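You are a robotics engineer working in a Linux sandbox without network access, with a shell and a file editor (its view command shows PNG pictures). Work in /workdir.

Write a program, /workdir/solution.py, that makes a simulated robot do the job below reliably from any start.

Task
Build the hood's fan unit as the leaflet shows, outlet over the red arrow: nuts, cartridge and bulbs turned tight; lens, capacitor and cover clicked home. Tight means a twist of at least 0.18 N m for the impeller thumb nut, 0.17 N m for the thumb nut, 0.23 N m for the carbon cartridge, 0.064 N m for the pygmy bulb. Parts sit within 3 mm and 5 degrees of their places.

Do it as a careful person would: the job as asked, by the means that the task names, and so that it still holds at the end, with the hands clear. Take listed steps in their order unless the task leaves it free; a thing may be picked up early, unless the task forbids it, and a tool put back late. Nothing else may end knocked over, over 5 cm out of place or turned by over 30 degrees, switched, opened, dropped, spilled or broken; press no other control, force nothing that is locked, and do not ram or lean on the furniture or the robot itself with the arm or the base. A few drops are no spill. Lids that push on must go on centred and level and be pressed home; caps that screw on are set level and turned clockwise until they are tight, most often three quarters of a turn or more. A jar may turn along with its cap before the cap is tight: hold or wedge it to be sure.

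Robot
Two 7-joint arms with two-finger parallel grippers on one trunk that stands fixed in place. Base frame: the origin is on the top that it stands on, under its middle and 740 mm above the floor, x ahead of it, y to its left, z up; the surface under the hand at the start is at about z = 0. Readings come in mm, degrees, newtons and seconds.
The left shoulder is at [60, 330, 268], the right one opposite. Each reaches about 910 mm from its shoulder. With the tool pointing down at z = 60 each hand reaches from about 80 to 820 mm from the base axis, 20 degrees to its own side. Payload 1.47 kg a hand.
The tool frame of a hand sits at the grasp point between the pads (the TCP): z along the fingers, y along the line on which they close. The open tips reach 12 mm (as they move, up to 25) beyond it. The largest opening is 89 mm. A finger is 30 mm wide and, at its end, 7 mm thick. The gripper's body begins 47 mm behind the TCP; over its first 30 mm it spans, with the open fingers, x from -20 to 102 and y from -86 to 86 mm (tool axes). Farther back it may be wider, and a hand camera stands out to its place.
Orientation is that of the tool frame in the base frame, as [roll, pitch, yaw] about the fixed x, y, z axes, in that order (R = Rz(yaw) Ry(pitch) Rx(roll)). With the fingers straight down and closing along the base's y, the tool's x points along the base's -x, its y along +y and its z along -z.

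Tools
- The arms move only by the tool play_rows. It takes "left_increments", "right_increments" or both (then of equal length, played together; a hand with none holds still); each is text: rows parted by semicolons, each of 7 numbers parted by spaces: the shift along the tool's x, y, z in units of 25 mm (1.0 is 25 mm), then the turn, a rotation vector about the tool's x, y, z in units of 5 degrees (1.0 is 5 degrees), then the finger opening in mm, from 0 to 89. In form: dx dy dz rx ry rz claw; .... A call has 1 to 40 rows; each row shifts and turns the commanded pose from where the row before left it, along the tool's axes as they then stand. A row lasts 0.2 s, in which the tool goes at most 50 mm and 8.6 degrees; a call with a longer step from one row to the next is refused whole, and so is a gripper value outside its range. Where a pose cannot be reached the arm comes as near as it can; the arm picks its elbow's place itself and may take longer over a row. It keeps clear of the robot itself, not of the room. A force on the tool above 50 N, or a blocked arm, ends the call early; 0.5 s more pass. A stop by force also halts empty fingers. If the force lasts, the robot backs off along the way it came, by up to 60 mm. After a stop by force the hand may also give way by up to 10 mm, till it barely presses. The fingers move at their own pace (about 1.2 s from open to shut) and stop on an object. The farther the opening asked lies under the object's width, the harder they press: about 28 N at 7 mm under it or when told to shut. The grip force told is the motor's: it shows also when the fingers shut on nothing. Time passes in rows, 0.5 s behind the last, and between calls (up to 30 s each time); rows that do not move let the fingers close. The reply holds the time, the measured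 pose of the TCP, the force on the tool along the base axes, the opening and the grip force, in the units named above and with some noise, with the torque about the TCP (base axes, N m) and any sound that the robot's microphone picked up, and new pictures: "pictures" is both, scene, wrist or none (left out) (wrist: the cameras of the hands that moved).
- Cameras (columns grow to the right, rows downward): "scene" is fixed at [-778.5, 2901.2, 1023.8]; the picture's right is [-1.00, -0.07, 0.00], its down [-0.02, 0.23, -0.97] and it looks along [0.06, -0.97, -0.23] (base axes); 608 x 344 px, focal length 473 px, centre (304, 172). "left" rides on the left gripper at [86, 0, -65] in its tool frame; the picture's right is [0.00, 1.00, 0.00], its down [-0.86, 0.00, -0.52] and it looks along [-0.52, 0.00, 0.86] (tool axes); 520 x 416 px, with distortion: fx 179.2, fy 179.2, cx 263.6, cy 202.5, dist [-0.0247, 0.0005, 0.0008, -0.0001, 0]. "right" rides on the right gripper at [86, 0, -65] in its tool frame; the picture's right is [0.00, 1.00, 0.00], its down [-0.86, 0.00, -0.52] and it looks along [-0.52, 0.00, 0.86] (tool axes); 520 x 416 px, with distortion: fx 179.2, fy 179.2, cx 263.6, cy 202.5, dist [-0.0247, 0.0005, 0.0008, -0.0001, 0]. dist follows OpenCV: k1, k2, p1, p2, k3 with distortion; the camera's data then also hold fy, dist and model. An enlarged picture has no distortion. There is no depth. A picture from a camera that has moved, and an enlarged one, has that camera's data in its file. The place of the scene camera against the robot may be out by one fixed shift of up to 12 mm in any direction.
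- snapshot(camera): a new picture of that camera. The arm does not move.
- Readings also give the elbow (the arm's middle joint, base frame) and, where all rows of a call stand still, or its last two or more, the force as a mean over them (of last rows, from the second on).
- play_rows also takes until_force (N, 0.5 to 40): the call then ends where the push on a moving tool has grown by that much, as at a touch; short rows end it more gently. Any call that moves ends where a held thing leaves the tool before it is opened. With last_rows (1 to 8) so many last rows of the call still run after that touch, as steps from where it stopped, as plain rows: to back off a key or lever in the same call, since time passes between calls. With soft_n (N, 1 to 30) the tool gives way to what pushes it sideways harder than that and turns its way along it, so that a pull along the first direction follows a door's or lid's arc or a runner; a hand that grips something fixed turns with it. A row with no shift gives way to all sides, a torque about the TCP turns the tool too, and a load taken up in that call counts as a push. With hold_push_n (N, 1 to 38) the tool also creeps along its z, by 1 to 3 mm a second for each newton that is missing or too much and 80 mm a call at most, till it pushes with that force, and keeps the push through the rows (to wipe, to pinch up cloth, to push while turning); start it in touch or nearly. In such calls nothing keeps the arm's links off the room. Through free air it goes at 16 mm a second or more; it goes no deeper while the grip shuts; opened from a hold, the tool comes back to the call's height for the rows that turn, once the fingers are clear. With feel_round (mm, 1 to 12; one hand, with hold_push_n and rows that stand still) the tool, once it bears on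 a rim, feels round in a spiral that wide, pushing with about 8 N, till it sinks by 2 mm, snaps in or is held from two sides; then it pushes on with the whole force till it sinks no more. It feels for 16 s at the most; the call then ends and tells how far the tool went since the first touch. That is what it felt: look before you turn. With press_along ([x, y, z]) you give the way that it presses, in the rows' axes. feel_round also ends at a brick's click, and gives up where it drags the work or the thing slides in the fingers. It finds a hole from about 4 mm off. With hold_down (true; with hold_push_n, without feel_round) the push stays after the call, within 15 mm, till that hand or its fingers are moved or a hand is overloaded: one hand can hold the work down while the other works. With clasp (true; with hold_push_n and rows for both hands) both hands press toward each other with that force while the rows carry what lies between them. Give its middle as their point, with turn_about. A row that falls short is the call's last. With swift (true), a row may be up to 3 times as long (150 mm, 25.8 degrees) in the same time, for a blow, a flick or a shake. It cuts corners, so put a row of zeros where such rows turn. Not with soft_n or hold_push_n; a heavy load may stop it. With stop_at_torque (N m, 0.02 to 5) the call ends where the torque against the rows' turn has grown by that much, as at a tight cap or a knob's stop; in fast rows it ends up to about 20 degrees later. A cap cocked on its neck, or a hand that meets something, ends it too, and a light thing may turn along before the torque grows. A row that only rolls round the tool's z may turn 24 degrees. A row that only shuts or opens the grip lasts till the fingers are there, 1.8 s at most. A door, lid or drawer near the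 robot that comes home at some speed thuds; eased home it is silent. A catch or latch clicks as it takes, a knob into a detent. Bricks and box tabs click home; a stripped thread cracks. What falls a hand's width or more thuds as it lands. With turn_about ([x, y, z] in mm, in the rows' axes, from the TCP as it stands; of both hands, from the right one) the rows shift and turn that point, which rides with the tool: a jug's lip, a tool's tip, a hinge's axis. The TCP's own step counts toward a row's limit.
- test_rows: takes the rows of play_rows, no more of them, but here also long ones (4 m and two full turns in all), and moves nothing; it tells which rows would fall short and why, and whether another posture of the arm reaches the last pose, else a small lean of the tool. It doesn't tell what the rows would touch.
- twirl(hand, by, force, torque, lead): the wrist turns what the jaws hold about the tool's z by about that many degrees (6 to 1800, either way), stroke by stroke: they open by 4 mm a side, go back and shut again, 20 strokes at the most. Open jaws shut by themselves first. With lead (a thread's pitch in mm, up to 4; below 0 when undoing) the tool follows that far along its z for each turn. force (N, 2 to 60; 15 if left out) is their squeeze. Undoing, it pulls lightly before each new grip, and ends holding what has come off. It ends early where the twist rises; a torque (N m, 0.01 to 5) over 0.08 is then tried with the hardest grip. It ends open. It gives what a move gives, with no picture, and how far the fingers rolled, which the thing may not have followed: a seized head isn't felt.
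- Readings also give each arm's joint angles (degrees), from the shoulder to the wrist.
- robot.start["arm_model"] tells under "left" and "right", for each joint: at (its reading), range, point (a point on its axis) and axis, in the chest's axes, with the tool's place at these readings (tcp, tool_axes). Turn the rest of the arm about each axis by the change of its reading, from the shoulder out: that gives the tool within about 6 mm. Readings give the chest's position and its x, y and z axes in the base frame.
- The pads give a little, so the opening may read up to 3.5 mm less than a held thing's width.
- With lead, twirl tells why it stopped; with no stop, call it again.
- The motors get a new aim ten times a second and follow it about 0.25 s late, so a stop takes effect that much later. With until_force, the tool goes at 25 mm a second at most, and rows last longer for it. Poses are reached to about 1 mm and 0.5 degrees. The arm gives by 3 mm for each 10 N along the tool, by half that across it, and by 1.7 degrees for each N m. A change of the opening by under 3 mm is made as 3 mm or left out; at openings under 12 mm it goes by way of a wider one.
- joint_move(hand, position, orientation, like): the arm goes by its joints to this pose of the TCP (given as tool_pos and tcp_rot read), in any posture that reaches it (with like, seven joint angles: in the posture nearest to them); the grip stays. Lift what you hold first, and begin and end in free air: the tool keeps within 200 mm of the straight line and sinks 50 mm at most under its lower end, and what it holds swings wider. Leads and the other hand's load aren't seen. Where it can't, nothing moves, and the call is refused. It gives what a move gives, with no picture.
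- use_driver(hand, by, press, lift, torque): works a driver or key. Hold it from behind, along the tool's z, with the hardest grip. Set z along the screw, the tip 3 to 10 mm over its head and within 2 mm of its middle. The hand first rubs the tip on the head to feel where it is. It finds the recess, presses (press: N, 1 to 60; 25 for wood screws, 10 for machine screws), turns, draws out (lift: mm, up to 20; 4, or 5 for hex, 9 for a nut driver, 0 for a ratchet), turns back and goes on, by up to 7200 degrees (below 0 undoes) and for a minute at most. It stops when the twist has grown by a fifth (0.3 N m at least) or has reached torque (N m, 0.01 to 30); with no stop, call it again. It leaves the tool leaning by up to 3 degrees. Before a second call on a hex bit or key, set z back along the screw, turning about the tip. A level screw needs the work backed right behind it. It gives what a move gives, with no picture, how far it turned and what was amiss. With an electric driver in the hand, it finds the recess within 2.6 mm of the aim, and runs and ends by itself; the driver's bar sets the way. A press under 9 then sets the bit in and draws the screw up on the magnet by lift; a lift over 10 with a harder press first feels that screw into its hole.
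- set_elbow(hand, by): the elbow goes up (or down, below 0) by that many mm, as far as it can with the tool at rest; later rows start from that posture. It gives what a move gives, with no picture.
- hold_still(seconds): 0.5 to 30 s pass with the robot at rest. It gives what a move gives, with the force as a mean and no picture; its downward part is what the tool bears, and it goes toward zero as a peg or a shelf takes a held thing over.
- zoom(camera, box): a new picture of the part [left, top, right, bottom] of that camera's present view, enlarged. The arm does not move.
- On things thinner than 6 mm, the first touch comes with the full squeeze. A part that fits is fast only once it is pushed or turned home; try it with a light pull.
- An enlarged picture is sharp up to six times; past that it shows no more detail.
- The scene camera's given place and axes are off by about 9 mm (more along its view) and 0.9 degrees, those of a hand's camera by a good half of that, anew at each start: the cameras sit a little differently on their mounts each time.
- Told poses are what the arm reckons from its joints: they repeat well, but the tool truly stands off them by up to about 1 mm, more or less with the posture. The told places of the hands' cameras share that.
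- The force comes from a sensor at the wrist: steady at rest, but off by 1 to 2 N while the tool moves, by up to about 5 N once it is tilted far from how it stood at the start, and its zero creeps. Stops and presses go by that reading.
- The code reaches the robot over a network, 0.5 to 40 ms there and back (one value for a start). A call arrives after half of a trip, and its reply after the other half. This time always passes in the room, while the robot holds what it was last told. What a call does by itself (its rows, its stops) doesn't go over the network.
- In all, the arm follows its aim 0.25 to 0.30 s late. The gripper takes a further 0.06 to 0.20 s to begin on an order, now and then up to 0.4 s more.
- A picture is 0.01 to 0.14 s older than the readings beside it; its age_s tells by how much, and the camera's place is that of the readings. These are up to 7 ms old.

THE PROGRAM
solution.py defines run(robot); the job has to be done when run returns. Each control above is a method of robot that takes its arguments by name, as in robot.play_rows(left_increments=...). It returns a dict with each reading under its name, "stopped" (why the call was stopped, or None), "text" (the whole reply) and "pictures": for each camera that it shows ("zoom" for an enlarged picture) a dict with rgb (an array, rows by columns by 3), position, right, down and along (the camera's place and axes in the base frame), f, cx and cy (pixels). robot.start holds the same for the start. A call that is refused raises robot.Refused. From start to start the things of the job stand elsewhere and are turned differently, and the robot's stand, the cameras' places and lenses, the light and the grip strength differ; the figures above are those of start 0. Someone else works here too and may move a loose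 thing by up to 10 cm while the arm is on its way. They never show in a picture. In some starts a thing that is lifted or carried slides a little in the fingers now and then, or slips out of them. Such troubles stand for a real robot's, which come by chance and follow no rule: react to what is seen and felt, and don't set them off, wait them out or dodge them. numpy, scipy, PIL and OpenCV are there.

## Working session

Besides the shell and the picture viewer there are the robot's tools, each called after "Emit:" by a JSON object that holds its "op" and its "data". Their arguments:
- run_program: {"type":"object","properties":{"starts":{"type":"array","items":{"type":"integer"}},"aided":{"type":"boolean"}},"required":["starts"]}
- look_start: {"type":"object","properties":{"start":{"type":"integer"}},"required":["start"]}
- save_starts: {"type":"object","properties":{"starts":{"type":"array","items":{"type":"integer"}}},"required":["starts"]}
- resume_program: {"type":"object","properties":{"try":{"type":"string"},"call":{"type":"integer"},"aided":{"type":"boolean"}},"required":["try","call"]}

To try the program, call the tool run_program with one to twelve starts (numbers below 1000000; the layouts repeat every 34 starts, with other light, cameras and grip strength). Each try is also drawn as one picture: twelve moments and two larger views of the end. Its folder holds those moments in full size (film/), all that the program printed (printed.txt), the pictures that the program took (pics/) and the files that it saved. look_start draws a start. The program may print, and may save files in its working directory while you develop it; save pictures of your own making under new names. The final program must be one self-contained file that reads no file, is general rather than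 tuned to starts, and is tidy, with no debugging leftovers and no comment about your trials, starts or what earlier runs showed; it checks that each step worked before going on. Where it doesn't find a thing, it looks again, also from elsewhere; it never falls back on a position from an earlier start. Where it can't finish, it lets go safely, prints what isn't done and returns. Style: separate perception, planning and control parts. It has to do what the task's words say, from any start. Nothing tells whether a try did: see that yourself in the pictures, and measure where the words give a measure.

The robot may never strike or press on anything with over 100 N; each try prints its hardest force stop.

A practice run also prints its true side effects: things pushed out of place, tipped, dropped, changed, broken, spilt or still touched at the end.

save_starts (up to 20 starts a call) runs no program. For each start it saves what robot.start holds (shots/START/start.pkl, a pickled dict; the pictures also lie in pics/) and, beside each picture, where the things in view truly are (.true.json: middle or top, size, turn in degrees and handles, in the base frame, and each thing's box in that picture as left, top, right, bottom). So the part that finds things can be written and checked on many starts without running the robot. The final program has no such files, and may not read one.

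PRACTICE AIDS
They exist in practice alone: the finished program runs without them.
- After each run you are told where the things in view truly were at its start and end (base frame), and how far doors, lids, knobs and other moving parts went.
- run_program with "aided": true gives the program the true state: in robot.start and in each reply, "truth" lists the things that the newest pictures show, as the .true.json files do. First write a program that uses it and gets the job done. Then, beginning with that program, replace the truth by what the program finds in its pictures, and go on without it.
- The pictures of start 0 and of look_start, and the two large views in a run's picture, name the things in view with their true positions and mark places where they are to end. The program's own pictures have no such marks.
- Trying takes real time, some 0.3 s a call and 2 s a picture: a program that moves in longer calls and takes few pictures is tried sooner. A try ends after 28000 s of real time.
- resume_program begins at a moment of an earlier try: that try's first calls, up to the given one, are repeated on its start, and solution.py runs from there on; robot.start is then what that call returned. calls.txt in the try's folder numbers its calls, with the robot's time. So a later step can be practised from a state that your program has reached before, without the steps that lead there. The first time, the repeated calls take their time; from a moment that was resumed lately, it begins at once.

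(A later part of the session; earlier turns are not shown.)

```bash
cd /workdir; cat src/c_perception.py
```

```text
# =============================================================================
# Perception: fitting the models' edges to pictures
# =============================================================================

HUES = {"wood": (0, 0), "beige": (-0.11, -0.12), "grey": (-0.18, -0.25), "blue": (-0.5, -0.62),
        "yellow": (0.02, 0.62), "orange": (0.4, 0.12), "red": (0.55, -0.2)}   # red-green and green-blue, from the wood's


@dataclass
class Eye:
    """What has been learnt about a hand's camera."""
    mount: np.ndarray = field(default_factory=pose)                                # how it sits off its told place
    wood: np.ndarray = field(default_factory=lambda: np.array([0.18, 0.29]))       # the table's hue in its pictures

    def learn_wood(self, pictures):
        hues = np.concatenate([picture.hues()[::5, ::5, :2].reshape(-1, 2) for picture in pictures])
        for reach in (0.16, 0.1, 0.06):
            self.wood = np.median(hues[np.linalg.norm(hues - self.wood, axis=1) < reach], axis=0)


class Picture:
    """An undistorted picture. `blinds` are the parts of the robot that may stand in its way."""

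    def __init__(self, data, eye, blinds):
        u, _, v = np.linalg.svd(np.array([data["right"], data["down"], data["along"]]).T)
        self.told = pose(data["position"], u @ v)
        self.eye, self.blinds = eye, blinds
        self.rgb, self.focal = np.asarray(data["rgb"]), data["f"]
        self.centre = np.array([data["cx"], data["cy"]]) - 0.5
        self.size = np.array(self.rgb.shape[1::-1])

    @property
    def camera(self):
        return self.told @ self.eye.mount

    @cached_property
    def tones(self):
        return cv2.GaussianBlur(np.sqrt(self.rgb.astype(np.float32) / 255 + 0.01), (0, 0), 0.9)

    def hues(self):
        """Red against green, green against blue, and brightness, as logarithms."""
        r, g, b = cv2.split(np.log(cv2.GaussianBlur(self.rgb.astype(np.float32), (0, 0), 1.2) + 6))
        return np.dstack([r - g, g - b, (r + g + b) / 3])

    @cached_property
    def colours(self):
        """A mask for each named colour, and one of the edges."""
        hues = self.hues()
        nearest = np.argmin([np.sum((hues[..., :2] - np.float32(self.eye.wood + hue)) ** 2, -1) for hue in HUES.values()], 0)
        masks = {name: nearest == i for i, name in enumerate(HUES)}
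        light = hues[..., 2] - np.median(hues[masks["wood"], 2] if masks["wood"].mean() > 0.05 else hues[..., 2] - 0.3)
        masks["dark"] = masks["grey"] & (light < -0.3) | (nearest < 3) & (light < -0.55)
        masks["pale"] = (masks["grey"] + 0.5 * masks["beige"]) * (light > -0.35)
        masks["table"] = masks["wood"] + 0.5 * masks["beige"]
        masks["any"] = np.ones_like(masks["wood"])
        slope = np.linalg.norm(np.dstack([cv2.Sobel(self.tones, -1, *order) / 8 for order in ((1, 0), (0, 1))]), axis=2)
        masks["edge"] = cv2.dilate(np.uint8(slope > 0.014), np.ones((5, 5)))
        return {name: np.uint8(255.0 * mask) for name, mask in masks.items()}

    def meet(self, pixels, height):
        """Where the rays through some pixels come down to a height."""
        rays = np.c_[(pixels - self.centre) / self.focal, np.ones(len(pixels))] @ self.camera[:3, :3].T
        return self.camera[:3, 3] + rays * (self.camera[2, 3] - height) / np.maximum(-rays[:, 2:], 0.1)

    def uncovered(self, things, height):
        """A mask of the pixels that show nothing of the things above a height."""
        grid = np.stack(np.meshgrid(*(np.arange(2, size, 5) for size in self.size)), -1)
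        ground = self.meet(grid.reshape(-1, 2), height)
        free = np.ones(len(ground), bool)
        for thing in things:
            free[free] = ~thing.hides(ground[free], self.camera[:3, 3], 2.0)
        return cv2.resize(np.uint8(255 * free.reshape(grid.shape[:2])), tuple(self.size), interpolation=cv2.INTER_NEAREST)

    def project(self, points):
        """Pixels and depths of points in the base frame."""
        local = apply(inverse(self.camera), points)
        depth = local[..., 2]
        return local[..., :2] / np.maximum(depth, 1.0)[..., None] * self.focal + self.centre, depth

    def shows(self, points, others=(), margin=1.0):
        """Which points lie in the picture, with neither the robot nor one of `others` in front."""
        pixels, depth = self.project(points)
        shown = (depth > 20) & (pixels > 3).all(1) & (pixels < self.size - 4).all(1)
        for thing in (*self.blinds, *others):
            if not thing.part.shape.clear and shown.any():
                shown[shown] = ~thing.hides(points[shown], self.camera[:3, 3], margin)
        return shown

    def edge_peaks(self, pixels, normals, reach, count=4):
        """Offsets and strengths of the strongest edges along each normal."""
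        steps = np.arange(-reach - 1, reach + 1.01, 0.5)
        tangents = normals[:, ::-1] * [-1, 1]
        profile = 0
        for aside in (-1.5, 0, 1.5):
            grid = (pixels[:, None] + steps[:, None] * normals[:, None] + aside * tangents[:, None]).astype(np.float32)
            profile = profile + cv2.remap(self.tones, grid, None, cv2.INTER_LINEAR, None, cv2.BORDER_REPLICATE) / 3
        slope = np.linalg.norm(profile[:, 2:] - profile[:, :-2], axis=2)
        before, here, after = slope[:, :-2], slope[:, 1:-1], slope[:, 2:]
        strengths = np.where((here > before) & (here >= after), here, 0)
        offsets = steps[2:-2] + 0.25 * (before - after) / np.minimum(before - 2 * here + after, -1e-9)
        best = np.argsort(-strengths, axis=1)[:, :count]
        return np.take_along_axis(offsets, best, 1), np.take_along_axis(strengths, best, 1)


def visible_edges(picture, things, others):
    """Points and tangents, in the base frame, of the edges of `things` that the picture should show."""
    eye, found = picture.camera[:3, 3], []
    for thing in things:
        points, tangents = thing.part.shape.edges(apply(inverse(thing.frame), eye))
        points, tangents = apply(thing.frame, points), tangents @ thing.frame[:3, :3].T
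        shown = picture.shows(points, others)
        shown &= np.linalg.norm(np.cross(tangents, unit(points - eye)), axis=1) > 0.3
        for blind in things:
            if not blind.part.shape.clear and shown.any():
                shown[shown] = ~blind.hides(points[shown], eye, -0.15)
        found.append((points[shown], tangents[shown]))
    return np.concatenate([f[0] for f in found]), np.concatenate([f[1] for f in found])


@dataclass
class Fit:
    motion: np.ndarray   # takes the things from where they were thought to be to where they are seen
    support: float       # share of the expected edge points that were found
    points: int          # number of expected edge points


LEVEL = np.array([1.0, 1.0, 0.0, 0.0, 0.0, 0.0])
YAW = np.array([0.0, 0.0, 0.0, 0.0, 0.0, 1.0])
ASKEW = np.array([0.0, 0.0, 1.0, 2.5, 2.5, 0.0])
FAINTNESS = 0.75   # share of a clear thing's edges that show at best
FINE = (1.2, 0.8, 0.5, 0.4, 0.3, 0.3)
COARSE = (7, 6, 5, 4, 3, 2, *FINE)
SEARCH = (6, 5, 4, 3, 2.5, 2, 1.5, 1.2, 1.2)


def fit_edges(pictures, things, pivot, freedom, spreads=FINE, others=(), mount_freedom=np.zeros(6)):
    """Move `things` as one body until their edges lie on those in the pictures.

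    `freedom` tells by how much they may be off along and about the axes of `pivot`, and
    `mount_freedom` the same for the camera. Edges are sought within each of `spreads` in turn.
    """
    sigma = np.maximum(np.r_[freedom, mount_freedom], 1e-4)
    state, mount, edges = np.zeros(12), pictures[0].eye.mount, {}
    motion, found, expected = pose(), 0, 0
    for step, spread in enumerate(spreads):
        normal, pull = np.diag(sigma ** -2.0), -state * sigma ** -2.0
        moved, found, expected = motion @ pivot, 0, 0
        for picture in pictures:
            if step in (0, len(spreads) - 4):
                points, tangents = visible_edges(picture, [Thing(t.part, motion @ t.frame) for t in things], others)
                edges[picture] = apply(inverse(motion), points), tangents @ motion[:3, :3]
            points, tangents = apply(motion, edges[picture][0]), edges[picture][1] @ motion[:3, :3].T
            if len(points) < 3:
                continue
            camera = picture.camera
            pixels, depth = picture.project(points)
            normals = unit(picture.project(points + 0.1 * tangents)[0] - pixels)[:, ::-1] * [-1, 1]
            scale = picture.focal / np.maximum(depth, 20)
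            window = np.maximum(0.6 * spread * scale, 0.8)
            offsets, strengths = picture.edge_peaks(pixels, normals, int(min(40, 2.5 * window.max() + 1)))
            weights = np.minimum(strengths, 0.04) * (strengths > 0.008) * np.exp(-0.5 * (offsets / window[:, None]) ** 2)
            total = weights.sum(1)
            error = (weights * offsets).sum(1) / (total + 1e-9)
            weight = 0.2 * total / (total + 0.01) / window ** 2
            outward = np.einsum("ij,ij->i", normals, pixels - picture.centre) / picture.focal
            gradient = np.c_[normals, -outward] * scale[:, None] @ camera[:3, :3].T
            jacobian = np.hstack([sign * block @ frame[:3, :3] for sign, frame in ((1, moved), (-1, camera))
                                  for block in (gradient, np.radians(np.cross(points - frame[:3, 3], gradient)))])
            normal += jacobian.T @ (jacobian * weight[:, None])
            pull += jacobian.T @ (weight * error)
            found, expected = found + np.sum(total > 0.008), expected + len(points)
        state += np.linalg.solve(normal, pull) * (1.3 if spread > 1 else 1.0)
        motion = pivot @ twist(state[:6]) @ inverse(pivot)
        if mount_freedom.any():
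            pictures[0].eye.mount = mount @ twist(state[6:])
    return Fit(motion, found / max(expected, 1) / (FAINTNESS if things[0].part.shape.clear else 1), expected)


# =============================================================================
# Perception: finding things on the table
# =============================================================================

CELL, STOREY, HIGHEST_CHARTED = 3.0, 6.0, 135.0


def spread_out(points, count):
    """So many of the points, each as far as can be from those before it."""
    chosen, distance = [], np.linalg.norm(points - points.mean(0), axis=1) + 1e6
    while len(chosen) < min(count, len(points)):
        chosen.append(points[distance.argmax()])
        distance = np.minimum(distance, np.linalg.norm(points - chosen[-1], axis=1))
    return np.array(chosen)


@lru_cache(maxsize=None)
def template(part, rest):
    """A part from above: points that show each of its colours, points on its outline, and points just outside it."""
    back, surface = inverse(part.spills[rest]), apply(part.spills[rest], part.shape.surface)
    step, margin = 1.0 + part.shape.reach / 200, 5.0 + part.shape.reach / 40
    axes = [np.arange(low - 2 * margin, high + 2 * margin, step) for low, high in zip(surface.min(0)[:2], surface.max(0))]
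    tops = np.stack(np.meshgrid(*axes, [0.0]), -1)[:, :, 0]
    for z in np.arange(1, surface[:, 2].max(), 2 * step):
        tops[part.shape.distance(apply(back, (tops * [1, 1, 0] + z * Z).reshape(-1, 3))).reshape(tops.shape[:2]) < 0, 2] = z
    depth = step * ndimage.distance_transform_edt(tops[..., 2])
    gap, nearest = ndimage.distance_transform_edt(tops[..., 2] == 0, step, return_indices=True)
    tops[..., 2] = tops[(*nearest, 2)]
    low = tops[..., 2] < HIGHEST_CHARTED
    main, *others = part.colours
    flat = tops.reshape(-1, 3)
    inside = {main: np.r_[spread_out(tops[low & (depth > 1.9) & (depth < 5)], 32), spread_out(tops[low & (depth > 2.9)], 16)]}
    for colour in others:
        points = flat[part.shape.solids[part.colours[colour]].distance(apply(back, flat)) < -0.1]
        if len(points):
            inside[colour] = spread_out(points[points[:, 2] > points[:, 2].max() - 1], 16)
    return inside, spread_out(tops[low & (depth == step)], 36), spread_out(tops[low & (np.abs(gap - margin) < step)], 36)


class Chart:
    """The table from above: which share of the pictures shows a colour at each cell and height.

    `table` and `region` are pairs of corners. Neither the room beyond the table counts, nor the known things
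    where they rise above `floor`, the height at which parts are sought.
    """

    def __init__(self, pictures, table, region=None, floor=0.0):
        self.pictures, self.table, self.floor, self.border = pictures, np.array(table, float), floor, 90
        low, high = np.clip(table if region is None else region, *table)
        self.corner = low - self.border * CELL
        self.size = ((high - low) / CELL).astype(int) + 2 * self.border + 1
        self.masks = [picture.uncovered(picture.blinds, floor) for picture in pictures]
        self.known, self.counts = [], {}

    def add(self, things):
        self.masks = [mask & picture.uncovered(things, self.floor + 3) for picture, mask in zip(self.pictures, self.masks)]
        self.known, self.counts = [*self.known, *things], {}

    def places(self, cells):
        return self.corner + CELL * np.asarray(cells)

    def cells(self, places):
        return np.round((places[..., :2] - self.corner) / CELL).astype(int).clip(0, self.size - 1)

    def count(self, colour, storey):
        """The colour's share at each cell; for "any", whether the cell is seen."""
        if (colour, storey) not in self.counts:
            total, seen, height = np.zeros(self.size, np.float32), np.zeros(self.size, np.float32), storey * STOREY
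            for picture, mask in zip(self.pictures, self.masks):
                eye, view = picture.camera[:3, 3], picture.meet(picture.size * [[0, 0], [0, 1], [1, 0], [1, 1]], height)
                table = self.table + (eye[:2] - self.table) * height / eye[2]
                low, high = self.cells(np.clip([view.min(0)[:2], view.max(0)[:2]], *table))
                if (high > low).all() and eye[2] > height + 20:
                    lens = np.c_[np.diag([picture.focal, picture.focal, 0])[:, :2], [*picture.centre, 1]]
                    plane = np.c_[CELL * np.eye(4)[:, [1, 0]], [*self.places(low), height, 1]]
                    for sums, image in ((total, picture.colours[colour] & mask), (seen, mask)):
                        sums[low[0]:high[0], low[1]:high[1]] += cv2.warpPerspective(
                            image, lens @ inverse(picture.camera)[:3] @ plane, tuple((high - low)[::-1]),
                            flags=cv2.INTER_LINEAR | cv2.WARP_INVERSE_MAP)
            self.counts[colour, storey] = np.float16(total / np.maximum(seen, 255))
        return self.counts[colour, storey]

    def shares(self, colour, points, cells):
        """The colour's share at each of the points, as seen from each of the cells."""
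        offsets = np.round(points[:, :2] / CELL).astype(int) @ [self.size[1], 1]
        storeys = np.round(points[:, 2] / STOREY).astype(int)
        return np.array([self.count(colour, storey).take(cells + offset) for offset, storey in zip(offsets, storeys)],
< truncated lines 268-279 >
...ur, points, unseen):
            return self.shares(colour, points, live) + unseen * (1 - self.shares("any", points, live))

        inside, rim, ring = template(part, rest)
        main, reach = next(iter(inside)), np.linalg.norm(ring[:, :2], axis=1).max()
        stride = 1 + int(reach / 130)
        grid = np.stack(np.meshgrid(*(np.arange(self.border, size - self.border, stride) for size in self.size)), -1)
        cells = grid.reshape(-1, 2) @ [self.size[1], 1]
        span = 360 / (len(part.symmetry) if abs(part.spills[rest][2, 2]) > 0.99 else 1)
        found = []
        for yaw in np.arange(0, span, np.clip(np.degrees(4.5 / reach), 2, 15)):
            frame = shift(z=self.floor) @ turn(Z, yaw)
            live = cells[self.shares(main, apply(frame, inside[main][-5:]), cells).mean(0) > 0.3]
            shares = [shown(colour, apply(frame, points), 0.2).mean(0) for colour, points in inside.items()]
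            score = np.prod(shares, 0) ** (1 / len(shares))
            live, score = live[score > 0.3], score[score > 0.3]
            if self.floor:
                score *= shown("edge", apply(frame, rim), 0.3).mean(0)
            else:
                score *= np.max([shown("table", apply(frame, ring * [1, 1, up]), 0.75) for up in (0, 1)], 0).mean(0) ** 2
            found.append(np.c_[score, self.places(np.transpose(np.divmod(live, self.size[1]))), np.full(len(live), yaw)])
        found, best = np.concatenate(found), []
        while len(best) < count and len(found):
            score, x, y, yaw = found[found[:, 0].argmax()]
            best.append((score, shift(x, y, self.floor) @ turn(Z, yaw) @ part.spills[rest], (x, y)))
            turned = (np.abs(wrap(found[:, 3] - yaw, span)) > 35) & (sum(math.dist((x, y), b[2]) < reach for b in best) < 4)
            found = found[(np.hypot(found[:, 1] - x, found[:, 2] - y) > 0.8 * reach) | turned]
        return [entry[:2] for entry in best]


def overlap(first, second):
    """Whether two things claim the same part of the table."""
    if np.linalg.norm(first.middle - second.middle) > first.part.shape.reach + second.part.shape.reach:
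        return False
    return any((b.part.shape.distance(apply(inverse(b.frame), a.surface())) < 0).mean() > 0.25
               for a, b in ((first, second), (second, first)))


def locate(pictures, thing, doubt, spreads, others=(), leeway=0.0):
    """Slide a thing on its floor until it matches the pictures; with `leeway`, raise and tilt it too. Returns the fit."""
    pictures = [picture for picture in pictures if picture.shows(thing.surface()[::20]).any()] or pictures[:1]
    spins_freely = thing.part.symmetry is ROUND and abs(thing.frame[2, 2]) > 0.9
    freedom = doubt * LEVEL + YAW * (not spins_freely) * np.degrees(doubt / min(thing.part.shape.reach, 60))
    fit = fit_edges(pictures, [thing], pose(thing.middle), freedom + leeway * ASKEW, spreads, others)
    thing.frame = fit.motion @ thing.frame
    return fit


def colour_share(pictures, colour, thing, others):
    """The share of a thing's upper half that shows in a colour; None if it is mostly out of sight."""
    points = thing.surface()
    points = points[points[:, 2] > thing.middle[2]]
    points, seen = points[::1 + len(points) // 150], []
    for picture in pictures:
        columns, rows = np.round(picture.project(points[picture.shows(points, others)])[0].T).astype(int)
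        seen.extend(picture.colours[colour][rows, columns] / 255)
    return np.mean(seen) if len(seen) > 0.4 * len(points) else None


def sightings(chart, part, count=1):
    """Likely places for a part that the known things leave free, as (merit, thing), best first."""
    tries = 4 * count + 3
    guesses = [guess for rest in range(len(part.rests)) for guess in chart.guesses(part, rest, tries + 4)]
    if part is BULB:
        frames = [thing.frame @ nest for thing in chart.known if thing.part is HOLDER for nest in NESTS]
        guesses += [((colour_share(chart.pictures, "pale", Thing(BULB, frame), chart.known) or 0) ** 2, frame) for frame in frames]
    guesses = [(score, Thing(part, frame)) for score, frame in sorted(guesses, key=lambda guess: -guess[0])]
    guesses = [(score, thing) for score, thing in guesses if not any(overlap(thing, other) for other in chart.known)]
    rated = []
    for score, thing in guesses[:tries]:
        fit = locate(chart.pictures, thing, 4, SEARCH, chart.known)
        rated.append((score * fit.support * fit.points / (fit.points + 8), thing))
    return sorted(rated, key=lambda entry: -entry[0])


def trial(pictures, part, frame, others, leeway):
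    """Fit a part from a first guess. Returns how well its edges and its colour bear that out, and the thing."""
    thing = Thing(part, frame)
    fit = locate(pictures, thing, 5, (7, *SEARCH, 0.8), others, leeway)
    colour = colour_share(pictures, next(iter(part.colours)), thing, others) or 0.0
    return fit.support * fit.points / (fit.points + 20) * min(colour / 0.6, 1) - 0.012 * leeway, thing


def end_hues(picture, thing, others):
    """How far from the wood's toward blue the hue is on the thing's nearer end and on its farther end."""
    shape, hues, found = thing.part.shape, picture.hues(), []
    eye = apply(inverse(thing.frame), picture.camera[:3, 3])
    face = 0.8 * shape.high[:2] * np.stack(np.meshgrid(*[np.linspace(-1, 1, 9)] * 2), -1).reshape(-1, 2)
    face = face[shape.distance(np.c_[face, np.full(len(face), shape.middle[2])]) < -2.3]
    ends = sorted((0.0, shape.high[2]), key=lambda z: abs(z - eye[2]))
    for z, other in (ends, ends[::-1]):
        points = np.c_[face, np.full(len(face), z)]
        passing = points + (points - eye) * (other - z) / (z - eye[2])
        points = apply(thing.frame, points[(np.abs(passing[:, :2]) > shape.high[:2] + 3).any(1)])
        behind = picture.meet(picture.project(points)[0], 0.0) if shape.clear else points
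        columns, rows = np.round(picture.project(points[picture.shows(behind, others, 4.0)])[0].T).astype(int)
        found.append(picture.eye.wood.sum() - np.median(hues[rows, columns, :2].sum(1)) if len(rows) > 12 else np.nan)
    return found


def uprightness(picture, thing, others):
    """From -1 to 1: whether a lens or a capacitor has its top where it is thought to be.

    The lens tints the table more where it is seen through its closed top; the capacitor's top isn't blue.
    """
    facing = unit(picture.camera[:3, 3] - thing.middle) @ thing.frame[:3, 2]
    near, far = end_hues(picture, thing, others)
    top_is_near = (near - far + 0.11) / 0.08 if thing.part.shape.clear else (0.6 - near) / 0.3
    return np.sign(facing) * np.clip(np.nan_to_num(top_is_near), -1, 1) * (abs(facing) > 0.35)


# =============================================================================
# Perception: what stands where
# =============================================================================

CONVINCING = 0.27        # merit of a sighting
WORK_AREA = 625.0        # how far from the plate parts are sought
NEIGHBOURHOOD = 200.0    # how far from its last place a part is sought first
FALL_REACH = 150.0       # how far from the hand a fallen part is sought
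CLUTTER_HEIGHT = 42.0    # taken for whatever isn't known
FLOORS = (0.0, PLATE_TOP, 20.0, 63.8, 102.0, 106.1, 128.9)   # the table, the plate, and the tops of what is built on it


class World:
    def __init__(self, fixtures):
        self.fixtures, self.table = fixtures, np.array([(-150, -900), (850, 1100)])
        self.plate, self.loose, self.clutter = None, [], np.empty((0, 3))
        self.mounted = {}   # for each seat, the part's pose in the plate's frame

    def assembly(self):
        mounted = [Thing(seat.part, self.plate.frame @ frame) for seat, frame in self.mounted.items()]
        return [self.plate, *mounted] if self.plate else []

    def mount(self, thing, seat):
        """Count a part as fitted."""
        spin = heading(thing.frame[:2, 0]) - heading((self.plate.frame @ seat.frame)[:2, 0])
        self.loose.remove(thing)
        self.mounted[seat] = seat.frame @ turn(Z, spin)

    def things(self, *without):
        return [thing for thing in (*self.assembly(), *self.loose, *self.fixtures) if thing not in without]

    def room(self, *without):
        return Room(np.concatenate([self.clutter, *(thing.surface() for thing in self.things(*without))]))

    def missing(self):
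        """The parts of the stock whose place isn't known, with their number."""
        return Counter({part: count for group in STOCK for part, count in group.items()}) - Counter(
            thing.part for thing in self.things())

    def find_plate(self, pictures):
        self.table = Chart(pictures, self.table).wooden_top()
        found = sightings(Chart(pictures, self.table, self.table + [[150], [-150]]), PLATE)
        log("plate sighted", [(round(m, 2), t.middle.round()) for m, t in found[:2]])
        self.plate = found[0][1] if found else None

    def follow_plate(self, pictures):
        """Search for the plate if it isn't seen in its place, and take over its pose if it has moved."""
        def match(frame):
            self.plate.frame = frame
            fit = fit_edges(pictures, self.assembly(), frame, 5 * LEVEL + 3 * YAW, (9, 8, *SEARCH), self.loose)
            log("plate match", (fit.motion @ frame - before)[:2, 3], fit.support, fit.points)
            return fit.support, fit.motion @ frame

        before = self.plate.frame
        matches = [match(before)]
        if matches[0][0] < 0.6:
            chart = Chart(pictures, self.table, before[:2, 3] + [[-130], [130]])
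            matches += [match(thing.frame) for _, thing in sightings(chart, PLATE)[:3]]
        support, frame = max(matches, key=lambda entry: entry[0])
        moved = np.linalg.norm(apply(frame, PLATE.shape.surface) - apply(before, PLATE.shape.surface), axis=1).max()
        self.plate.frame = frame if support > 0.45 and moved > 3.5 else before

    def find_on_guide(self, pictures, thing, seat):
        """Measure how far a part has gone down its guide. Returns whether it was seen there."""
        goal, best = self.plate.frame @ seat.frame, (0.0, None)
        goal = goal @ turn(Z, heading(thing.frame[:2, 0]) - heading(goal[:2, 0]))
        for height in np.arange(0, seat.entry + 3, 4):
            trial = Thing(thing.part, shift(z=height) @ goal)
            fit = fit_edges(pictures, [trial], trial.frame, [0.5, 0.5, 2.5, 0, 0, 0], (3, 2, 1.5, *FINE), self.things(thing))
            log("on guide", height, (fit.motion @ trial.frame - goal)[:3, 3], fit.support, fit.points)
            if fit.support > best[0] + 0.05:
                best = fit.support, fit.motion @ trial.frame
            if best[0] > 0.75:
                break
        if best[0] > 0.45:
            thing.frame = best[1]
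        return best[0] > 0.45

    def confirm(self, pictures, thing, doubt, spreads):
        """Refine a thing's place. Returns whether it is there, or None if the pictures don't tell."""
        others, before = self.things(thing), thing.frame
        fit = locate(pictures, thing, doubt, spreads, others)
        bare = colour_share(pictures, "wood", thing, others)
        log("confirm", thing.part.name, (thing.frame - before)[:2, 3], fit.support, fit.points, bare)
        there = None if bare is None else bool(fit.support > 0.36 + 0.15 * bare)
        if not there:
            thing.frame = before
        return there

    def review(self, pictures, place=None):
        """Forget the things that have gone, and search for those that are missing: round a place, or everywhere."""
        middle, reach = (self.plate.middle, WORK_AREA) if place is None else (place, NEIGHBOURHOOD)
        for thing in [thing for thing in self.loose if np.abs(thing.middle - middle)[:2].max() < reach]:
            if self.confirm(pictures, thing, 4, SEARCH) is False:
                self.loose.remove(thing)
        chart = Chart(pictures, self.table, middle[:2] + [[-reach], [reach]])
        chart.add(self.things())
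        for group in STOCK:
            missing, found = self.missing(), []
            seen = [entry for part in group if part in missing for entry in sightings(chart, part, missing[part])]
            log("sighted", [(t.part.name, round(float(m), 2), *t.middle[:2].round().tolist()) for m, t in seen if m > 0.2])
            for merit, thing in sorted(seen, key=lambda entry: -entry[0]):
                if merit > CONVINCING and thing.part in self.missing() and not any(overlap(thing, other) for other in found):
                    found.append(thing)
                    self.loose.append(thing)
            chart.add(found)
        if place is None:
            self.clutter = self.unexplained(chart)

    def find_fallen(self, pictures, place, part):
        """Search round a place for a part that may lie any way up, on the table or on and against other things."""
        others, room, rated = self.things(), self.room(), []
        for floor in FLOORS:
            chart = Chart(pictures, self.table, place[:2] + [[-FALL_REACH], [FALL_REACH]], floor)
            chart.add(others)
            guesses = [guess for rest in range(len(part.spills)) for guess in chart.guesses(part, rest, 4)]
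            things = [Thing(part, frame) for _, frame in sorted(guesses, key=lambda guess: -guess[0])]
            things = [thing for thing in things if room.gap(thing.surface(), 12) < 12][:8]
            rated += [trial(pictures, part, thing.frame, others, leeway) for thing in things for leeway in (0, 5)]
        rated = [(merit, thing) for merit, thing in rated
                 if room.gap(thing.surface(), 6) < 6 and not any(overlap(thing, other) for other in others)]
        merit, thing = max(rated, key=lambda entry: entry[0], default=(0, None))
        if merit > CONVINCING and part.symmetry is not ROUND and thing.frame[2, 2] < 0.999:
            spun = [thing.frame @ turn(Z, angle) for angle in np.arange(0, 360 / len(part.symmetry), 15)]
            merit, thing = max([trial(pictures, part, frame, others, 3) for frame in spun], key=lambda entry: entry[0])
        log("fallen", [(round(float(m), 2), t.middle.round().tolist(), round(float(angle_between(t.frame[:3, 2], Z)))) for m, t in [(merit, thing), *sorted(rated, key=lambda e: -e[0])[:5]] if t])
        if merit > 0.4:
            self.loose.append(thing)

    def unexplained(self, chart):
        """Points that stand for what is on the table but isn't known."""
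        odd = ndimage.binary_opening(chart.count("any", 2) - chart.count("table", 2) > 0.7, np.ones((2, 2)))
        places = chart.places(2 * np.argwhere(odd[::2, ::2]))
        known = cKDTree(np.concatenate([thing.surface()[:, :2] for thing in self.things()]))
        places = places[(known.query(places)[0] > 22) & (np.clip(places, *(self.table + [[25], [-25]])) == places).all(1)]
        return np.concatenate([np.c_[places, np.full(len(places), z)] for z in np.arange(CLUTTER_HEIGHT, 0, -14)])
```

```bash
cd /workdir; sed -n 262,284p src/c_perception.py; cat src/d_kinematics.py; cat src/e_planning.py
```

```text
    def shares(self, colour, points, cells):
        """The colour's share at each of the points, as seen from each of the cells."""
        offsets = np.round(points[:, :2] / CELL).astype(int) @ [self.size[1], 1]
        storeys = np.round(points[:, 2] / STOREY).astype(int)
        return np.array([self.count(colour, storey).take(cells + offset) for offset, storey in zip(offsets, storeys)],
                        np.float32)

    def wooden_top(self):
        """Two corners of the largest stretch of wood."""
        wood = ndimage.binary_opening(self.count("wood", 0) > 0.5, iterations=3)
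        labels = ndimage.label(wood)[0]
        cells = np.argwhere(labels == np.bincount(labels[wood]).argmax())
        return self.places([cells.min(0) + 2, cells.max(0) - 2])

    def guesses(self, part, rest, count):
        """The poses at which the colours best match a part in this rest, with their scores."""
        def shown(colour, points, unseen):
            return self.shares(colour, points, live) + unseen * (1 - self.shares("any", points, live))

        inside, rim, ring = template(part, rest)
        main, reach = next(iter(inside)), np.linalg.norm(ring[:, :2], axis=1).max()
        stride = 1 + int(reach / 130)


# =============================================================================
# Planning: postures of an arm
# =============================================================================

def rotations(axis, angles):
    """Rotation matrices about one axis for an array of angles."""
    k = np.cross(np.eye(3), axis)
    a = np.radians(angles)[..., None, None]
    return np.eye(3) + np.sin(a) * k + (1 - np.cos(a)) * (k @ k)


def angle_about(axis, source, target):
    """The angle about `axis` that takes `source` nearest to `target`."""
    across = np.sum(source * target, -1) - (source @ axis) * (target @ axis)
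    return np.degrees(np.arctan2(np.cross(source, target) @ axis, across))


def two_turns(first, second, source, target, branch):
    """The angles about two square axes, `second` applied first, that take `source` to `target`."""
    a, b = target @ first, source @ second
    rest = np.sum(source * source, -1) - a ** 2 - b ** 2
    between = (a[..., None] * first + b[..., None] * second
               + (branch * np.sqrt(np.maximum(rest, 0)))[..., None] * np.cross(first, second))
    return angle_about(first, between, target), angle_about(second, source, between), rest > -1e-9


def rotate(matrices, vectors):
    return (matrices @ np.asarray(vectors)[..., None])[..., 0]


class Kinematics:
    """An arm with a ball shoulder, an elbow and a wrist whose last axis is set off.

    The wrist is only ever bent one way, since the joints have hardly a way into the other postures or out of them.
    """

    def __init__(self, model, chest):
        self.at, self.limits = np.array(model["at"]), np.array(model["range"])
        self.points, self.axes = apply(chest, model["point"]), unit(np.array(model["axis"]) @ chest[:3, :3].T)
        self.tool = chest @ pose(model["tcp"], np.array(model["tool_axes"]).T)
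        self.shoulder, self.limits[5, 0] = self.points[1], 0
        self.wrist_turns = np.arange(self.limits[6, 0] + 5, self.limits[6, 1] - 4, 2.5)

    def joint_points(self, joints):
        """A point on each joint's axis, and last the tool's pose."""
        frame, points = pose(), []
        for point, axis, angle in zip(self.points, self.axes, joints - self.at):
            points.append(apply(frame, point))
            frame = frame @ pose(point) @ turn(axis, angle) @ pose(-point)
        return np.array(points), frame @ self.tool

    def links(self, joints):
        """Points along the middle of the upper arm, with the bulge at its shoulder, and of the forearm."""
        def chain(*knots):
            return np.concatenate([np.linspace(a, b, int(np.linalg.norm(b - a) / 30) + 2) for a, b in zip(knots, knots[1:])])

        points, tool = self.joint_points(joints)
        bulge = rotations(self.axes[0], joints[0] - self.at[0]) @ self.axes[1] * np.sign(self.axes[0, 2])
        upper = chain(points[1], points[1] + 75 * bulge, (points[1] + points[2]) / 2 + 60 * bulge, points[2], points[1])
        return upper, chain(points[3], points[4], apply(tool, [0, 0, -235]))

    def postures(self, tools, like=None):
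        """For each pose of the tool: the easiest joint angles, or those most `like` some, and their cost."""
        a, at, shoulder, elbow, wrist = self.axes, self.at, self.shoulder, self.points[3], self.points[4]
        motion = (np.asarray(tools) @ inverse(self.tool))[:, None, None]
        last = rotations(a[6], at[6] - self.wrist_turns)[:, None]
        hand = motion[..., :3, :3] @ last
        centre = rotate(motion[..., :3, :3], self.points[6] + last @ (wrist - self.points[6])) + motion[..., :3, 3]

        upper, fore = shoulder - elbow, wrist - elbow
        radii = np.linalg.norm(np.cross([upper, fore], a[3]), axis=1)
        span = np.sum((centre - shoulder) ** 2, -1) - ((fore - upper) @ a[3]) ** 2
        cosine = (radii @ radii - span) / (2 * radii.prod())
        folded = angle_about(a[3], fore, upper)
        bend = folded - np.sign(folded) * np.degrees(np.arccos(np.clip(cosine, -1, 1)))
        forearm = rotations(a[3], bend)

        from_hand = rotate(np.swapaxes(hand, -1, -2), shoulder - centre)
        from_forearm = rotate(np.swapaxes(forearm, -1, -2), upper) - fore
        roll, nod, met = two_turns(a[4], a[5], from_hand, from_forearm, np.array([-1.0, 1.0]))
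        upper_arm = hand @ np.swapaxes(forearm @ rotations(a[4], roll) @ rotations(a[5], nod), -1, -2)

        options = []
        for branch in (-1.0, 1.0):
            swing, lift, _ = two_turns(a[0], a[1], a[2], upper_arm @ a[2], branch)
            rest = np.swapaxes(rotations(a[0], swing) @ rotations(a[1], lift), -1, -2) @ upper_arm
            spin = angle_about(a[2], a[3], rest @ a[3])
            changes = np.broadcast_arrays(swing, lift, spin, bend, roll, nod, (self.wrist_turns - at[6])[:, None])
            options.append(np.stack(changes, -1))
        middle = self.limits.mean(1)
        joints = middle + wrap(np.stack(options, -2) + at - middle)

        margin = np.minimum(joints - self.limits[:, 0], self.limits[:, 1] - joints)
        reached = (met & (np.abs(cosine) < 0.995))[..., None] & (margin > 4).all(-1)
        elbow_lean = np.abs(upper_arm @ a[3])[..., 2:]
        cost = (np.sum(np.maximum(1 - margin / 25, 0) ** 2, -1) * 4 + 6 * elbow_lean ** 2
                + (joints[..., 2] / 120) ** 2 + (joints[..., 4] / 100) ** 2
                + 40 * np.maximum(-cosine - 0.85, 0)[..., None])
        cost = np.where(reached, cost, np.inf).reshape(len(tools), -1)
        joints = joints.reshape(len(tools), -1, 7)
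        unlike = 0 if like is None else np.sum(((joints - like) / 30) ** 2, -1)
        best = np.arange(len(tools)), (cost + unlike).argmin(1)
        return joints[best], cost[best]


# =============================================================================
# Planning: grasps, regrasps and routes
# =============================================================================

HANDS = ("left", "right")
LINK_RADIUS = 55.0
SAFE_HEIGHT = 290.0      # of the TCP, over everything
SURVEY_HEIGHT = 450.0    # of the camera
SURVEYS = [(340, {"right": (-640, -400, -160), "left": (800, 560, 320, 80)}),   # the camera's x, and its y at each stop
           (440, {"right": (-520, -280, -40), "left": (680, 440, 200)})]
SLACK = 9.0              # by how much the fingers open to go round a screwed part
REGRASP_COST = 9.0
EASY_COST = 8.0
CRAMPED_COST = 22.0
SETBACK_COST = 7.0
HANDOVER_COST = 3.0
BLIND_COST = 5.0
SIDE = {"left": 1, "right": -1}
COLUMN = Part("arm base", Shape([Round(64, 0, 16), Round(58, 16, 320)]))
MAST = Part("camera mast", Shape([Round(50, 0, 72), Block((155, 56), 72, 114, (-40, 0)), Round(26, 114, 700, (-50, 0))]))


def downward(yaw, lean=0.0):
    """The tool pointing down with its camera toward `yaw`, leaning back from it by `lean`."""
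    return turn(Z, yaw) @ turn(Y, -lean) @ turn(X, 180)


@lru_cache(maxsize=None)
def hand_outline(opening):
    """The hand's corners, and points on its surface about a centimetre apart."""
    shape = hand_shape(opening)[0]
    return np.concatenate([solid.corners for solid in shape.solids]), thinned(shape.surface, 10)


def thinned(points, step):
    return points[np.unique(np.round(points / step), axis=0, return_index=True)[1]]


class Room:
    """What stands on the table, as points, for questions of clearance."""

    def __init__(self, points):
        self.points, self.tree = points, cKDTree(points)

    def hand_gap(self, tool, opening):
        """The least distance from the hand to anything that rises above its lowest corner."""
        shape = hand_shape(opening)[0]
        lowest = apply(tool, hand_outline(opening)[0])[:, 2].min()
        if lowest < 1.0:
            return 0.0
        local = apply(inverse(tool), self.points[self.points[:, 2] > lowest - 1.0])
        local = local[(local > shape.low - 15).all(1) & (local < shape.high + 15).all(1)]
        return min(shape.distance(local).min(), 15.0) if len(local) else 15.0

    def gap(self, points, most):
        return min(self.tree.query(points, distance_upper_bound=most)[0].min(), points[:, 2].min(), most)

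    def hides(self, point, eye):
        return self.gap(np.linspace(point, eye, 25)[4:], 5) < 5

    def free_spots(self):
        """The roomiest places on the right, in the middle and on the left."""
        grid = np.stack(np.meshgrid(np.arange(150, 500, 20.0), np.arange(-500, 700, 20.0)), -1).reshape(-1, 2)
        score = np.minimum(cKDTree(self.points[:, :2]).query(grid)[0], 130) - 0.05 * np.abs(grid[:, 0] - 380)
        return [grid[np.argmax(np.where((grid[:, 1] >= low) & (grid[:, 1] < high), score, -99))]
                for low, high in ((-500, -200), (-200, 0), (0, 250), (250, 600))]


@dataclass
class Hold:
    """One way to hold a part at one place."""
    hand: str
    grasp: Grasp
    frame: np.ndarray   # the part, spun to where the grasp suits
    cost: float

    @property
    def tool(self):
        return self.frame @ self.grasp.frame


@dataclass
class Sweep:
    """A hand over a screwed part, and the rolls about its own z between which it is free."""
    hand: str
    tool: np.ndarray
    first: float
    last: float
    cost: float

    def roll(self, tool):
        return heading((inverse(self.tool) @ tool)[:2, 0])


def parking(hand):
    """Where a hand waits, with the bulge of its shoulder turned away from the work."""
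    return shift(-410, SIDE[hand] * 600, 340) @ downward(SIDE[hand] * 150)


def viewpoint(hand, x, y, z=SURVEY_HEIGHT):
    """The tool's pose that has the camera at this place, looking down and a little toward the middle."""
    tool = downward(SIDE[hand] * 90, 12)
    return shift(*(np.array([x, y, z]) - apply(tool, CAMERA[:3, 3]))) @ tool


class Planner:
    def __init__(self, kinematics):
        self.kinematics = kinematics
        self.fixtures = [Thing(MAST, pose()), *(Thing(COLUMN, shift(*arm.shoulder[:2])) for arm in kinematics.values())]
        self.bases = cKDTree([arm.shoulder[:2] for arm in kinematics.values()])
        self.setbacks = []   # hands and poses at which something went wrong
        self.idle = {}       # the arm that waits while each hand works
        for hand, other in zip(HANDS, HANDS[::-1]):
            arm = kinematics[other]
            self.idle[hand] = cKDTree(np.concatenate(arm.links(arm.postures([parking(other)])[0][0])))

    def nearest_base(self, place):
        return self.bases.data[self.bases.query(place)[1]]

    def self_gap(self, hand, joints, tool):
        """How far the forearm and the hand keep from the rest of the robot."""
        upper, fore = self.kinematics[hand].links(joints)
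        corners, skin = hand_outline(FULL_OPENING)
        gripper = apply(tool, np.r_[corners, skin[::4]])
        bases = self.bases.query(gripper[:, :2])[0] - np.interp(gripper[:, 2], (80, 170), (79, 67))
        return min(self.idle[hand].query(fore)[0].min() - 2 * LINK_RADIUS, bases.min(),
                   *(tree.query(gripper)[0].min() - LINK_RADIUS for tree in (self.idle[hand], cKDTree(upper))))

    def spare_room(self, hand, joints, tool, room):
        """How far the arm keeps from the room and from the robot itself."""
        fore = self.kinematics[hand].links(joints)[1]
        return min(room.gap(fore[3:], LINK_RADIUS + 30) - LINK_RADIUS + 8, self.self_gap(hand, joints, tool), 30)

    def posture_costs(self, hand, tools, room, rise=0.0):
        """What it costs the arm to stand at each pose, and `rise` above it."""
        arm = self.kinematics[hand]
        costs = np.full(len(tools), np.inf)
        near = np.flatnonzero([np.linalg.norm(apply(t, [0, 0, -247]) - arm.shoulder) < 725 for t in tools])
        if len(near):
            tools = np.asarray(tools)[near]
            joints, cost = arm.postures(tools)
            if rise:
                cost = np.maximum(cost, arm.postures(shift(z=rise) @ tools)[1])
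            for i in np.flatnonzero(np.isfinite(cost)):
                spare = self.spare_room(hand, joints[i], tools[i], room)
                costs[near[i]] = cost[i] + (8 * (1 - spare / 30) ** 2 if spare > 6 else np.inf)
        return costs

    @staticmethod
    def crowding(room, tool, opening):
        gap = room.hand_gap(tool, opening)
        if gap > 1.5:
            gap = min(gap, room.hand_gap(shift(z=25) @ tool, opening))
        return 12 * (1 - gap / 15) ** 3 if gap > 1.5 else np.inf

    def holds(self, grasps, symmetry, frame, room, rise=40.0, in_view=None):
        """The best hold for each hand and grasp on a part at this place, if possible with a point in view."""
        best = {}
        for grasp in grasps:
            tools = frame @ np.array(symmetry) @ grasp.frame
            spins = np.flatnonzero((np.abs(tools[:, 2, 1]) < 0.55) & (tools[:, 2, 2] < -0.3))
            awkward = np.array([self.crowding(room, tool, grasp.opening) + 15 * abs(tool[2, 1]) for tool in tools[spins]])
            spins, awkward = spins[awkward < np.inf], awkward[awkward < np.inf]
            if in_view is not None:
                awkward += [BLIND_COST * room.hides(in_view, apply(tool, CAMERA[:3, 3]) + rise * Z) for tool in tools[spins]]
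            for hand in HANDS if len(spins) else ():
                costs = (grasp.cost + awkward + self.posture_costs(hand, tools[spins], room, rise)
                         + [SETBACK_COST * self.setbacks_near(hand, tool) for tool in tools[spins]])
                if costs.min() < np.inf:
                    best[hand, grasp] = Hold(hand, grasp, frame @ symmetry[spins[costs.argmin()]], costs.min())
        return best

    def setbacks_near(self, hand, tool):
        return sum(hand == other and math.dist(tool[:3, 3], failed[:3, 3]) < 25
                   and np.linalg.norm(rotation_vector(inverse(failed) @ tool)) < 25 for other, failed in self.setbacks)

    def stopovers(self, part, grasps, room):
        """The holds at each of the places where a part could be set down on its way."""
        found = []
        for spot, rest in itertools.product(room.free_spots(), part.rests):
            round_part = part.symmetry is ROUND and rest[2, 2] > 0.9
            for yaw in range(0, 1 if round_part else 360, 45):
                frame = shift(*spot) @ turn(Z, yaw) @ rest
                if room.gap(apply(frame, part.shape.surface[::5]) + 12 * Z, 12) >= 11.5:
                    found.append(self.holds(grasps, part.symmetry, frame, room))
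        return found

    def resting_place(self, part, hold, room):
        """A pose in which a part can be set down without a change of hold: a roomy one, or else where it was."""
        key = hold.hand, hold.grasp
        options = [holds[key] for holds in self.stopovers(part, [hold.grasp], room) if key in holds]
        return min(options, key=lambda option: option.cost, default=hold).frame

    def transfer(self, thing, goal, rise, room):
        """The next pick and place toward the goal: two holds, and whether the second is at the goal."""
        def cheapest(holds):
            return min([(hold.cost + onward[key][0], i, key) for i, (key, hold) in enumerate(holds.items())
                        if key in onward], default=(np.inf, 0, None))

        part = thing.part
        picks = self.holds(part.grasps, part.symmetry, thing.frame, room, in_view=thing.middle)
        if not any(hold.cost < EASY_COST for hold in picks.values()):
            picks |= self.holds(part.last_resorts, part.symmetry, thing.frame, room, in_view=thing.middle)
        goals = self.holds(part.grasps, part.symmetry, goal, room, rise)
        onward = {key: (hold.cost, hold) for key, hold in goals.items()}
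        if picks and goals and cheapest(picks)[0] > REGRASP_COST + EASY_COST:
            best = [hold.grasp for holds in (picks, goals) for hold in sorted(holds.values(), key=lambda hold: hold.cost)[:6]]
            stopovers = self.stopovers(part, dict.fromkeys(best + part.grasps * (len(part.rests) > 2)), room)
            for _ in range(3):
                for holds in stopovers:
                    rest = cheapest(holds)[0] + REGRASP_COST
                    for key, hold in holds.items():
                        if rest + hold.cost < onward.get(key, (np.inf,))[0]:
                            onward[key] = rest + hold.cost, hold
        key = cheapest(picks)[2]
        return key and (picks[key], onward[key][1], onward[key][1] is goals.get(key))

    def is_cramped(self, plate):
        """Whether the arms' bases leave no fair way to fit one of the parts, with the plate at this pose."""
        things = [Thing(PLATE, plate), *self.fixtures]
        for seat in STEPS:
            part, goal = seat.part, plate @ seat.frame
            if self.bases.query(goal[:2, 3])[0] < 200:
                room = Room(np.concatenate([thing.surface() for thing in things]))
                needs = [(part.grasps, part.symmetry), *[(pressing(part.shape.high[2]), ROUND)] * seat.clicks]
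                for grasps, symmetry in needs:
                    if not any(hold.cost < CRAMPED_COST for hold in self.holds(grasps, symmetry, goal, room).values()):
                        return True
            things.append(Thing(part, goal))
        return False

    def plate_shift(self, plate, room):
        """A short slide of the plate that gives all its seats room: the hold on it and the slide; or None."""
        def distance(slide):
            return self.bases.query([(slide @ plate.frame @ seat.frame)[:2, 3] for seat in STEPS])[0].min()

        slides = [shift(*polar(length, angle)) for length in (42, 34, 26) for angle in range(0, 360, 15)]
        slides = [slide for slide in slides if room.tree.query(apply(slide, plate.surface()))[0].min() > 8]
        whole = Room(np.r_[room.points, plate.surface()[plate.surface()[:, 2] > 45]])
        holds = self.holds(PLATE.grasps, PLATE.symmetry, plate.frame, whole)
        for slide in sorted(slides, key=distance, reverse=True)[:4]:
            after = self.holds(PLATE.grasps, PLATE.symmetry, slide @ plate.frame, room)
            options = [(holds[key].cost + after[key].cost, holds[key]) for key in holds if key in after]
            if options and not self.is_cramped(slide @ plate.frame):
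                return min(options, key=lambda option: option[0])[1], slide
        return None

    def wrist_centred(self, hand, tool):
        """The pose rolled about its own z until the wrist is in the middle of its range."""
        arm = self.kinematics[hand]
        tools = [tool @ turn(Z, roll) for roll in range(0, 360, 30)]
        joints, costs = arm.postures(tools)
        best = np.argmin(costs + np.abs(joints[:, 6]) / 100)
        return tools[best] @ turn(Z, -joints[best, 6] * np.sign(arm.axes[6] @ arm.tool[:3, 2]))

    def sweep(self, hand, tool, opening, room, rise):
        """The widest swing that a hand can make about the tool's z, or None."""
        middle, rolls = self.wrist_centred(hand, tool), np.arange(-150.0, 151.0, 10.0)
        tools = [middle @ turn(Z, roll) for roll in rolls]
        costs = self.posture_costs(hand, tools, room, rise)
        clear = [cost < 2 * EASY_COST and room.hand_gap(tool, opening) > 2.5 for tool, cost in zip(tools, costs)]
        runs = [[i for i, _ in run] for free, run in itertools.groupby(enumerate(clear), lambda pair: pair[1]) if free]
        run = max(runs, key=len, default=[])
        return Sweep(hand, middle, rolls[run[0]], rolls[run[-1]], np.mean(costs[run]) + 60 / len(run)) if len(run) > 4 else None

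    def calibration_sweep(self, hand, plate, room):
        """Where a hand can best turn about itself over the plate."""
        options = []
        for x, y in itertools.product((-110, 0, 110), (-90, 0, 90)):
            sweep = self.sweep(hand, pose(apply(plate.frame, [x, y, 155])) @ downward(0), FULL_OPENING, room, 100)
            if sweep:
                options.append((sweep.cost + np.hypot(x, y) / 100 + max(240 + sweep.first - sweep.last, 0) / 10, sweep))
        return min(options, key=lambda option: option[0], default=(0, None))[1]

    def lookouts(self, target, eyes, room):
        """For each place of the camera that is in reach: the cost, hand and pose that best show `target`."""
        found = []
        for eye in eyes:
            tools = [shift(*(eye - apply(downward(yaw), CAMERA[:3, 3]))) @ downward(yaw) for yaw in range(0, 360, 30)]
            slants = [(lambda p: p[:2] / p[2])(apply(inverse(tool @ CAMERA), target)) for tool in tools]
            tools = [tool for tool, (x, y) in zip(tools, slants)
                     if abs(x) < 0.5 and -0.75 < y < 0.2 and room.hand_gap(tool, FULL_OPENING) >= 15]
            options = [(cost + BLIND_COST * room.hides(target, eye), hand, tool) for hand in HANDS if tools
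                       for cost, tool in zip(self.posture_costs(hand, tools, room), tools) if cost < np.inf]
            found += sorted(options, key=lambda option: option[0])[:1]
        return sorted(found, key=lambda option: option[0])

    def clear_above(self, hand, tool):
        """A pose over `tool` that is high enough to pass everything, drawn away from the other arm as needed."""
        arm = self.kinematics[hand]
        middle = np.array([400, SIDE[hand] * 200])
        for share in np.arange(0, 1.01, 0.1):
            aside = share * (middle - tool[:2, 3])
            above = [shift(*aside, z) @ tool for z in np.arange(max(SAFE_HEIGHT - tool[2, 3], 0), -1, -30)[:4]]
            joints, costs = arm.postures(above)
            best = np.argmax(costs < costs.min() + 3)
            if costs[best] < EASY_COST and self.self_gap(hand, joints[best], above[best]) > 45:
                return above[best]
        return shift(*middle, SAFE_HEIGHT) @ downward(heading(tool[:2, 1]) + 90)

    def route(self, hand, start, joints, end, body, clearance, room):
        """Tool poses from `start` to `end`, as low as `body` (points in the tool frame) can pass; or None."""
        arm = self.kinematics[hand]
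        ends = np.array([start[:2, 3], end[:2, 3]]) - arm.shoulder[:2]
        if np.linalg.norm(rotation_vector(inverse(start) @ end)) + math.dist(*ends) < 5:
            return [end]
        if angle_between(*ends) > 115:
            return None
        steps = np.linspace(joints, arm.postures([end])[0][0], 16)
        headings = np.unwrap([heading(arm.joint_points(q)[1][:2, 1]) for q in steps], period=360)
        swept = headings[-1] - headings[0]
        yaw = swept + wrap(heading(end[:2, 1]) - heading(start[:2, 1]) - swept)
        lean = rotation_vector(inverse(turn(Z, yaw) @ start) @ end)

        shares = np.linspace(0, 1, int(max(math.dist(*ends) / 15, abs(yaw) / 6, np.linalg.norm(lean) / 6)) + 2)
        track = ends[0] + shares[:, None] * (ends[1] - ends[0])
        first, last = np.minimum(np.linalg.norm(ends, axis=1), 330)
        least = np.interp(shares, (0, 0.25, 0.75, 1), (first, max(first, last), max(first, last), last))
        track = arm.shoulder[:2] + unit(track) * np.maximum(np.linalg.norm(track, axis=1), least)[:, None]
        level = [shift(*at) @ turn(Z, s * yaw) @ pose(rotation=start[:3, :3]) @ twist(np.r_[0, 0, 0, s * lean])
                 for at, s in zip(track, shares)]
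        lowest = clearance - min(apply(tool, body)[:, 2].min() for tool in level)
        for height in max(min(start[2, 3], end[2, 3]), lowest) + np.arange(0, 280, 20):
            path = [shift(z=height) @ tool for tool in level]
            if (all(room.gap(apply(tool, body), 16) >= (16 if 0.1 < s < 0.9 else 8) for tool, s in zip(path, shares))
                    and self.forearm_passes(arm, path[::4], room)):
                return path + [end]
        return None

    @staticmethod
    def forearm_passes(arm, tools, room):
        joints, costs = arm.postures(tools)
        return all(room.gap(arm.links(q)[1][3:], LINK_RADIUS) >= LINK_RADIUS for q in joints[np.isfinite(costs)])
```

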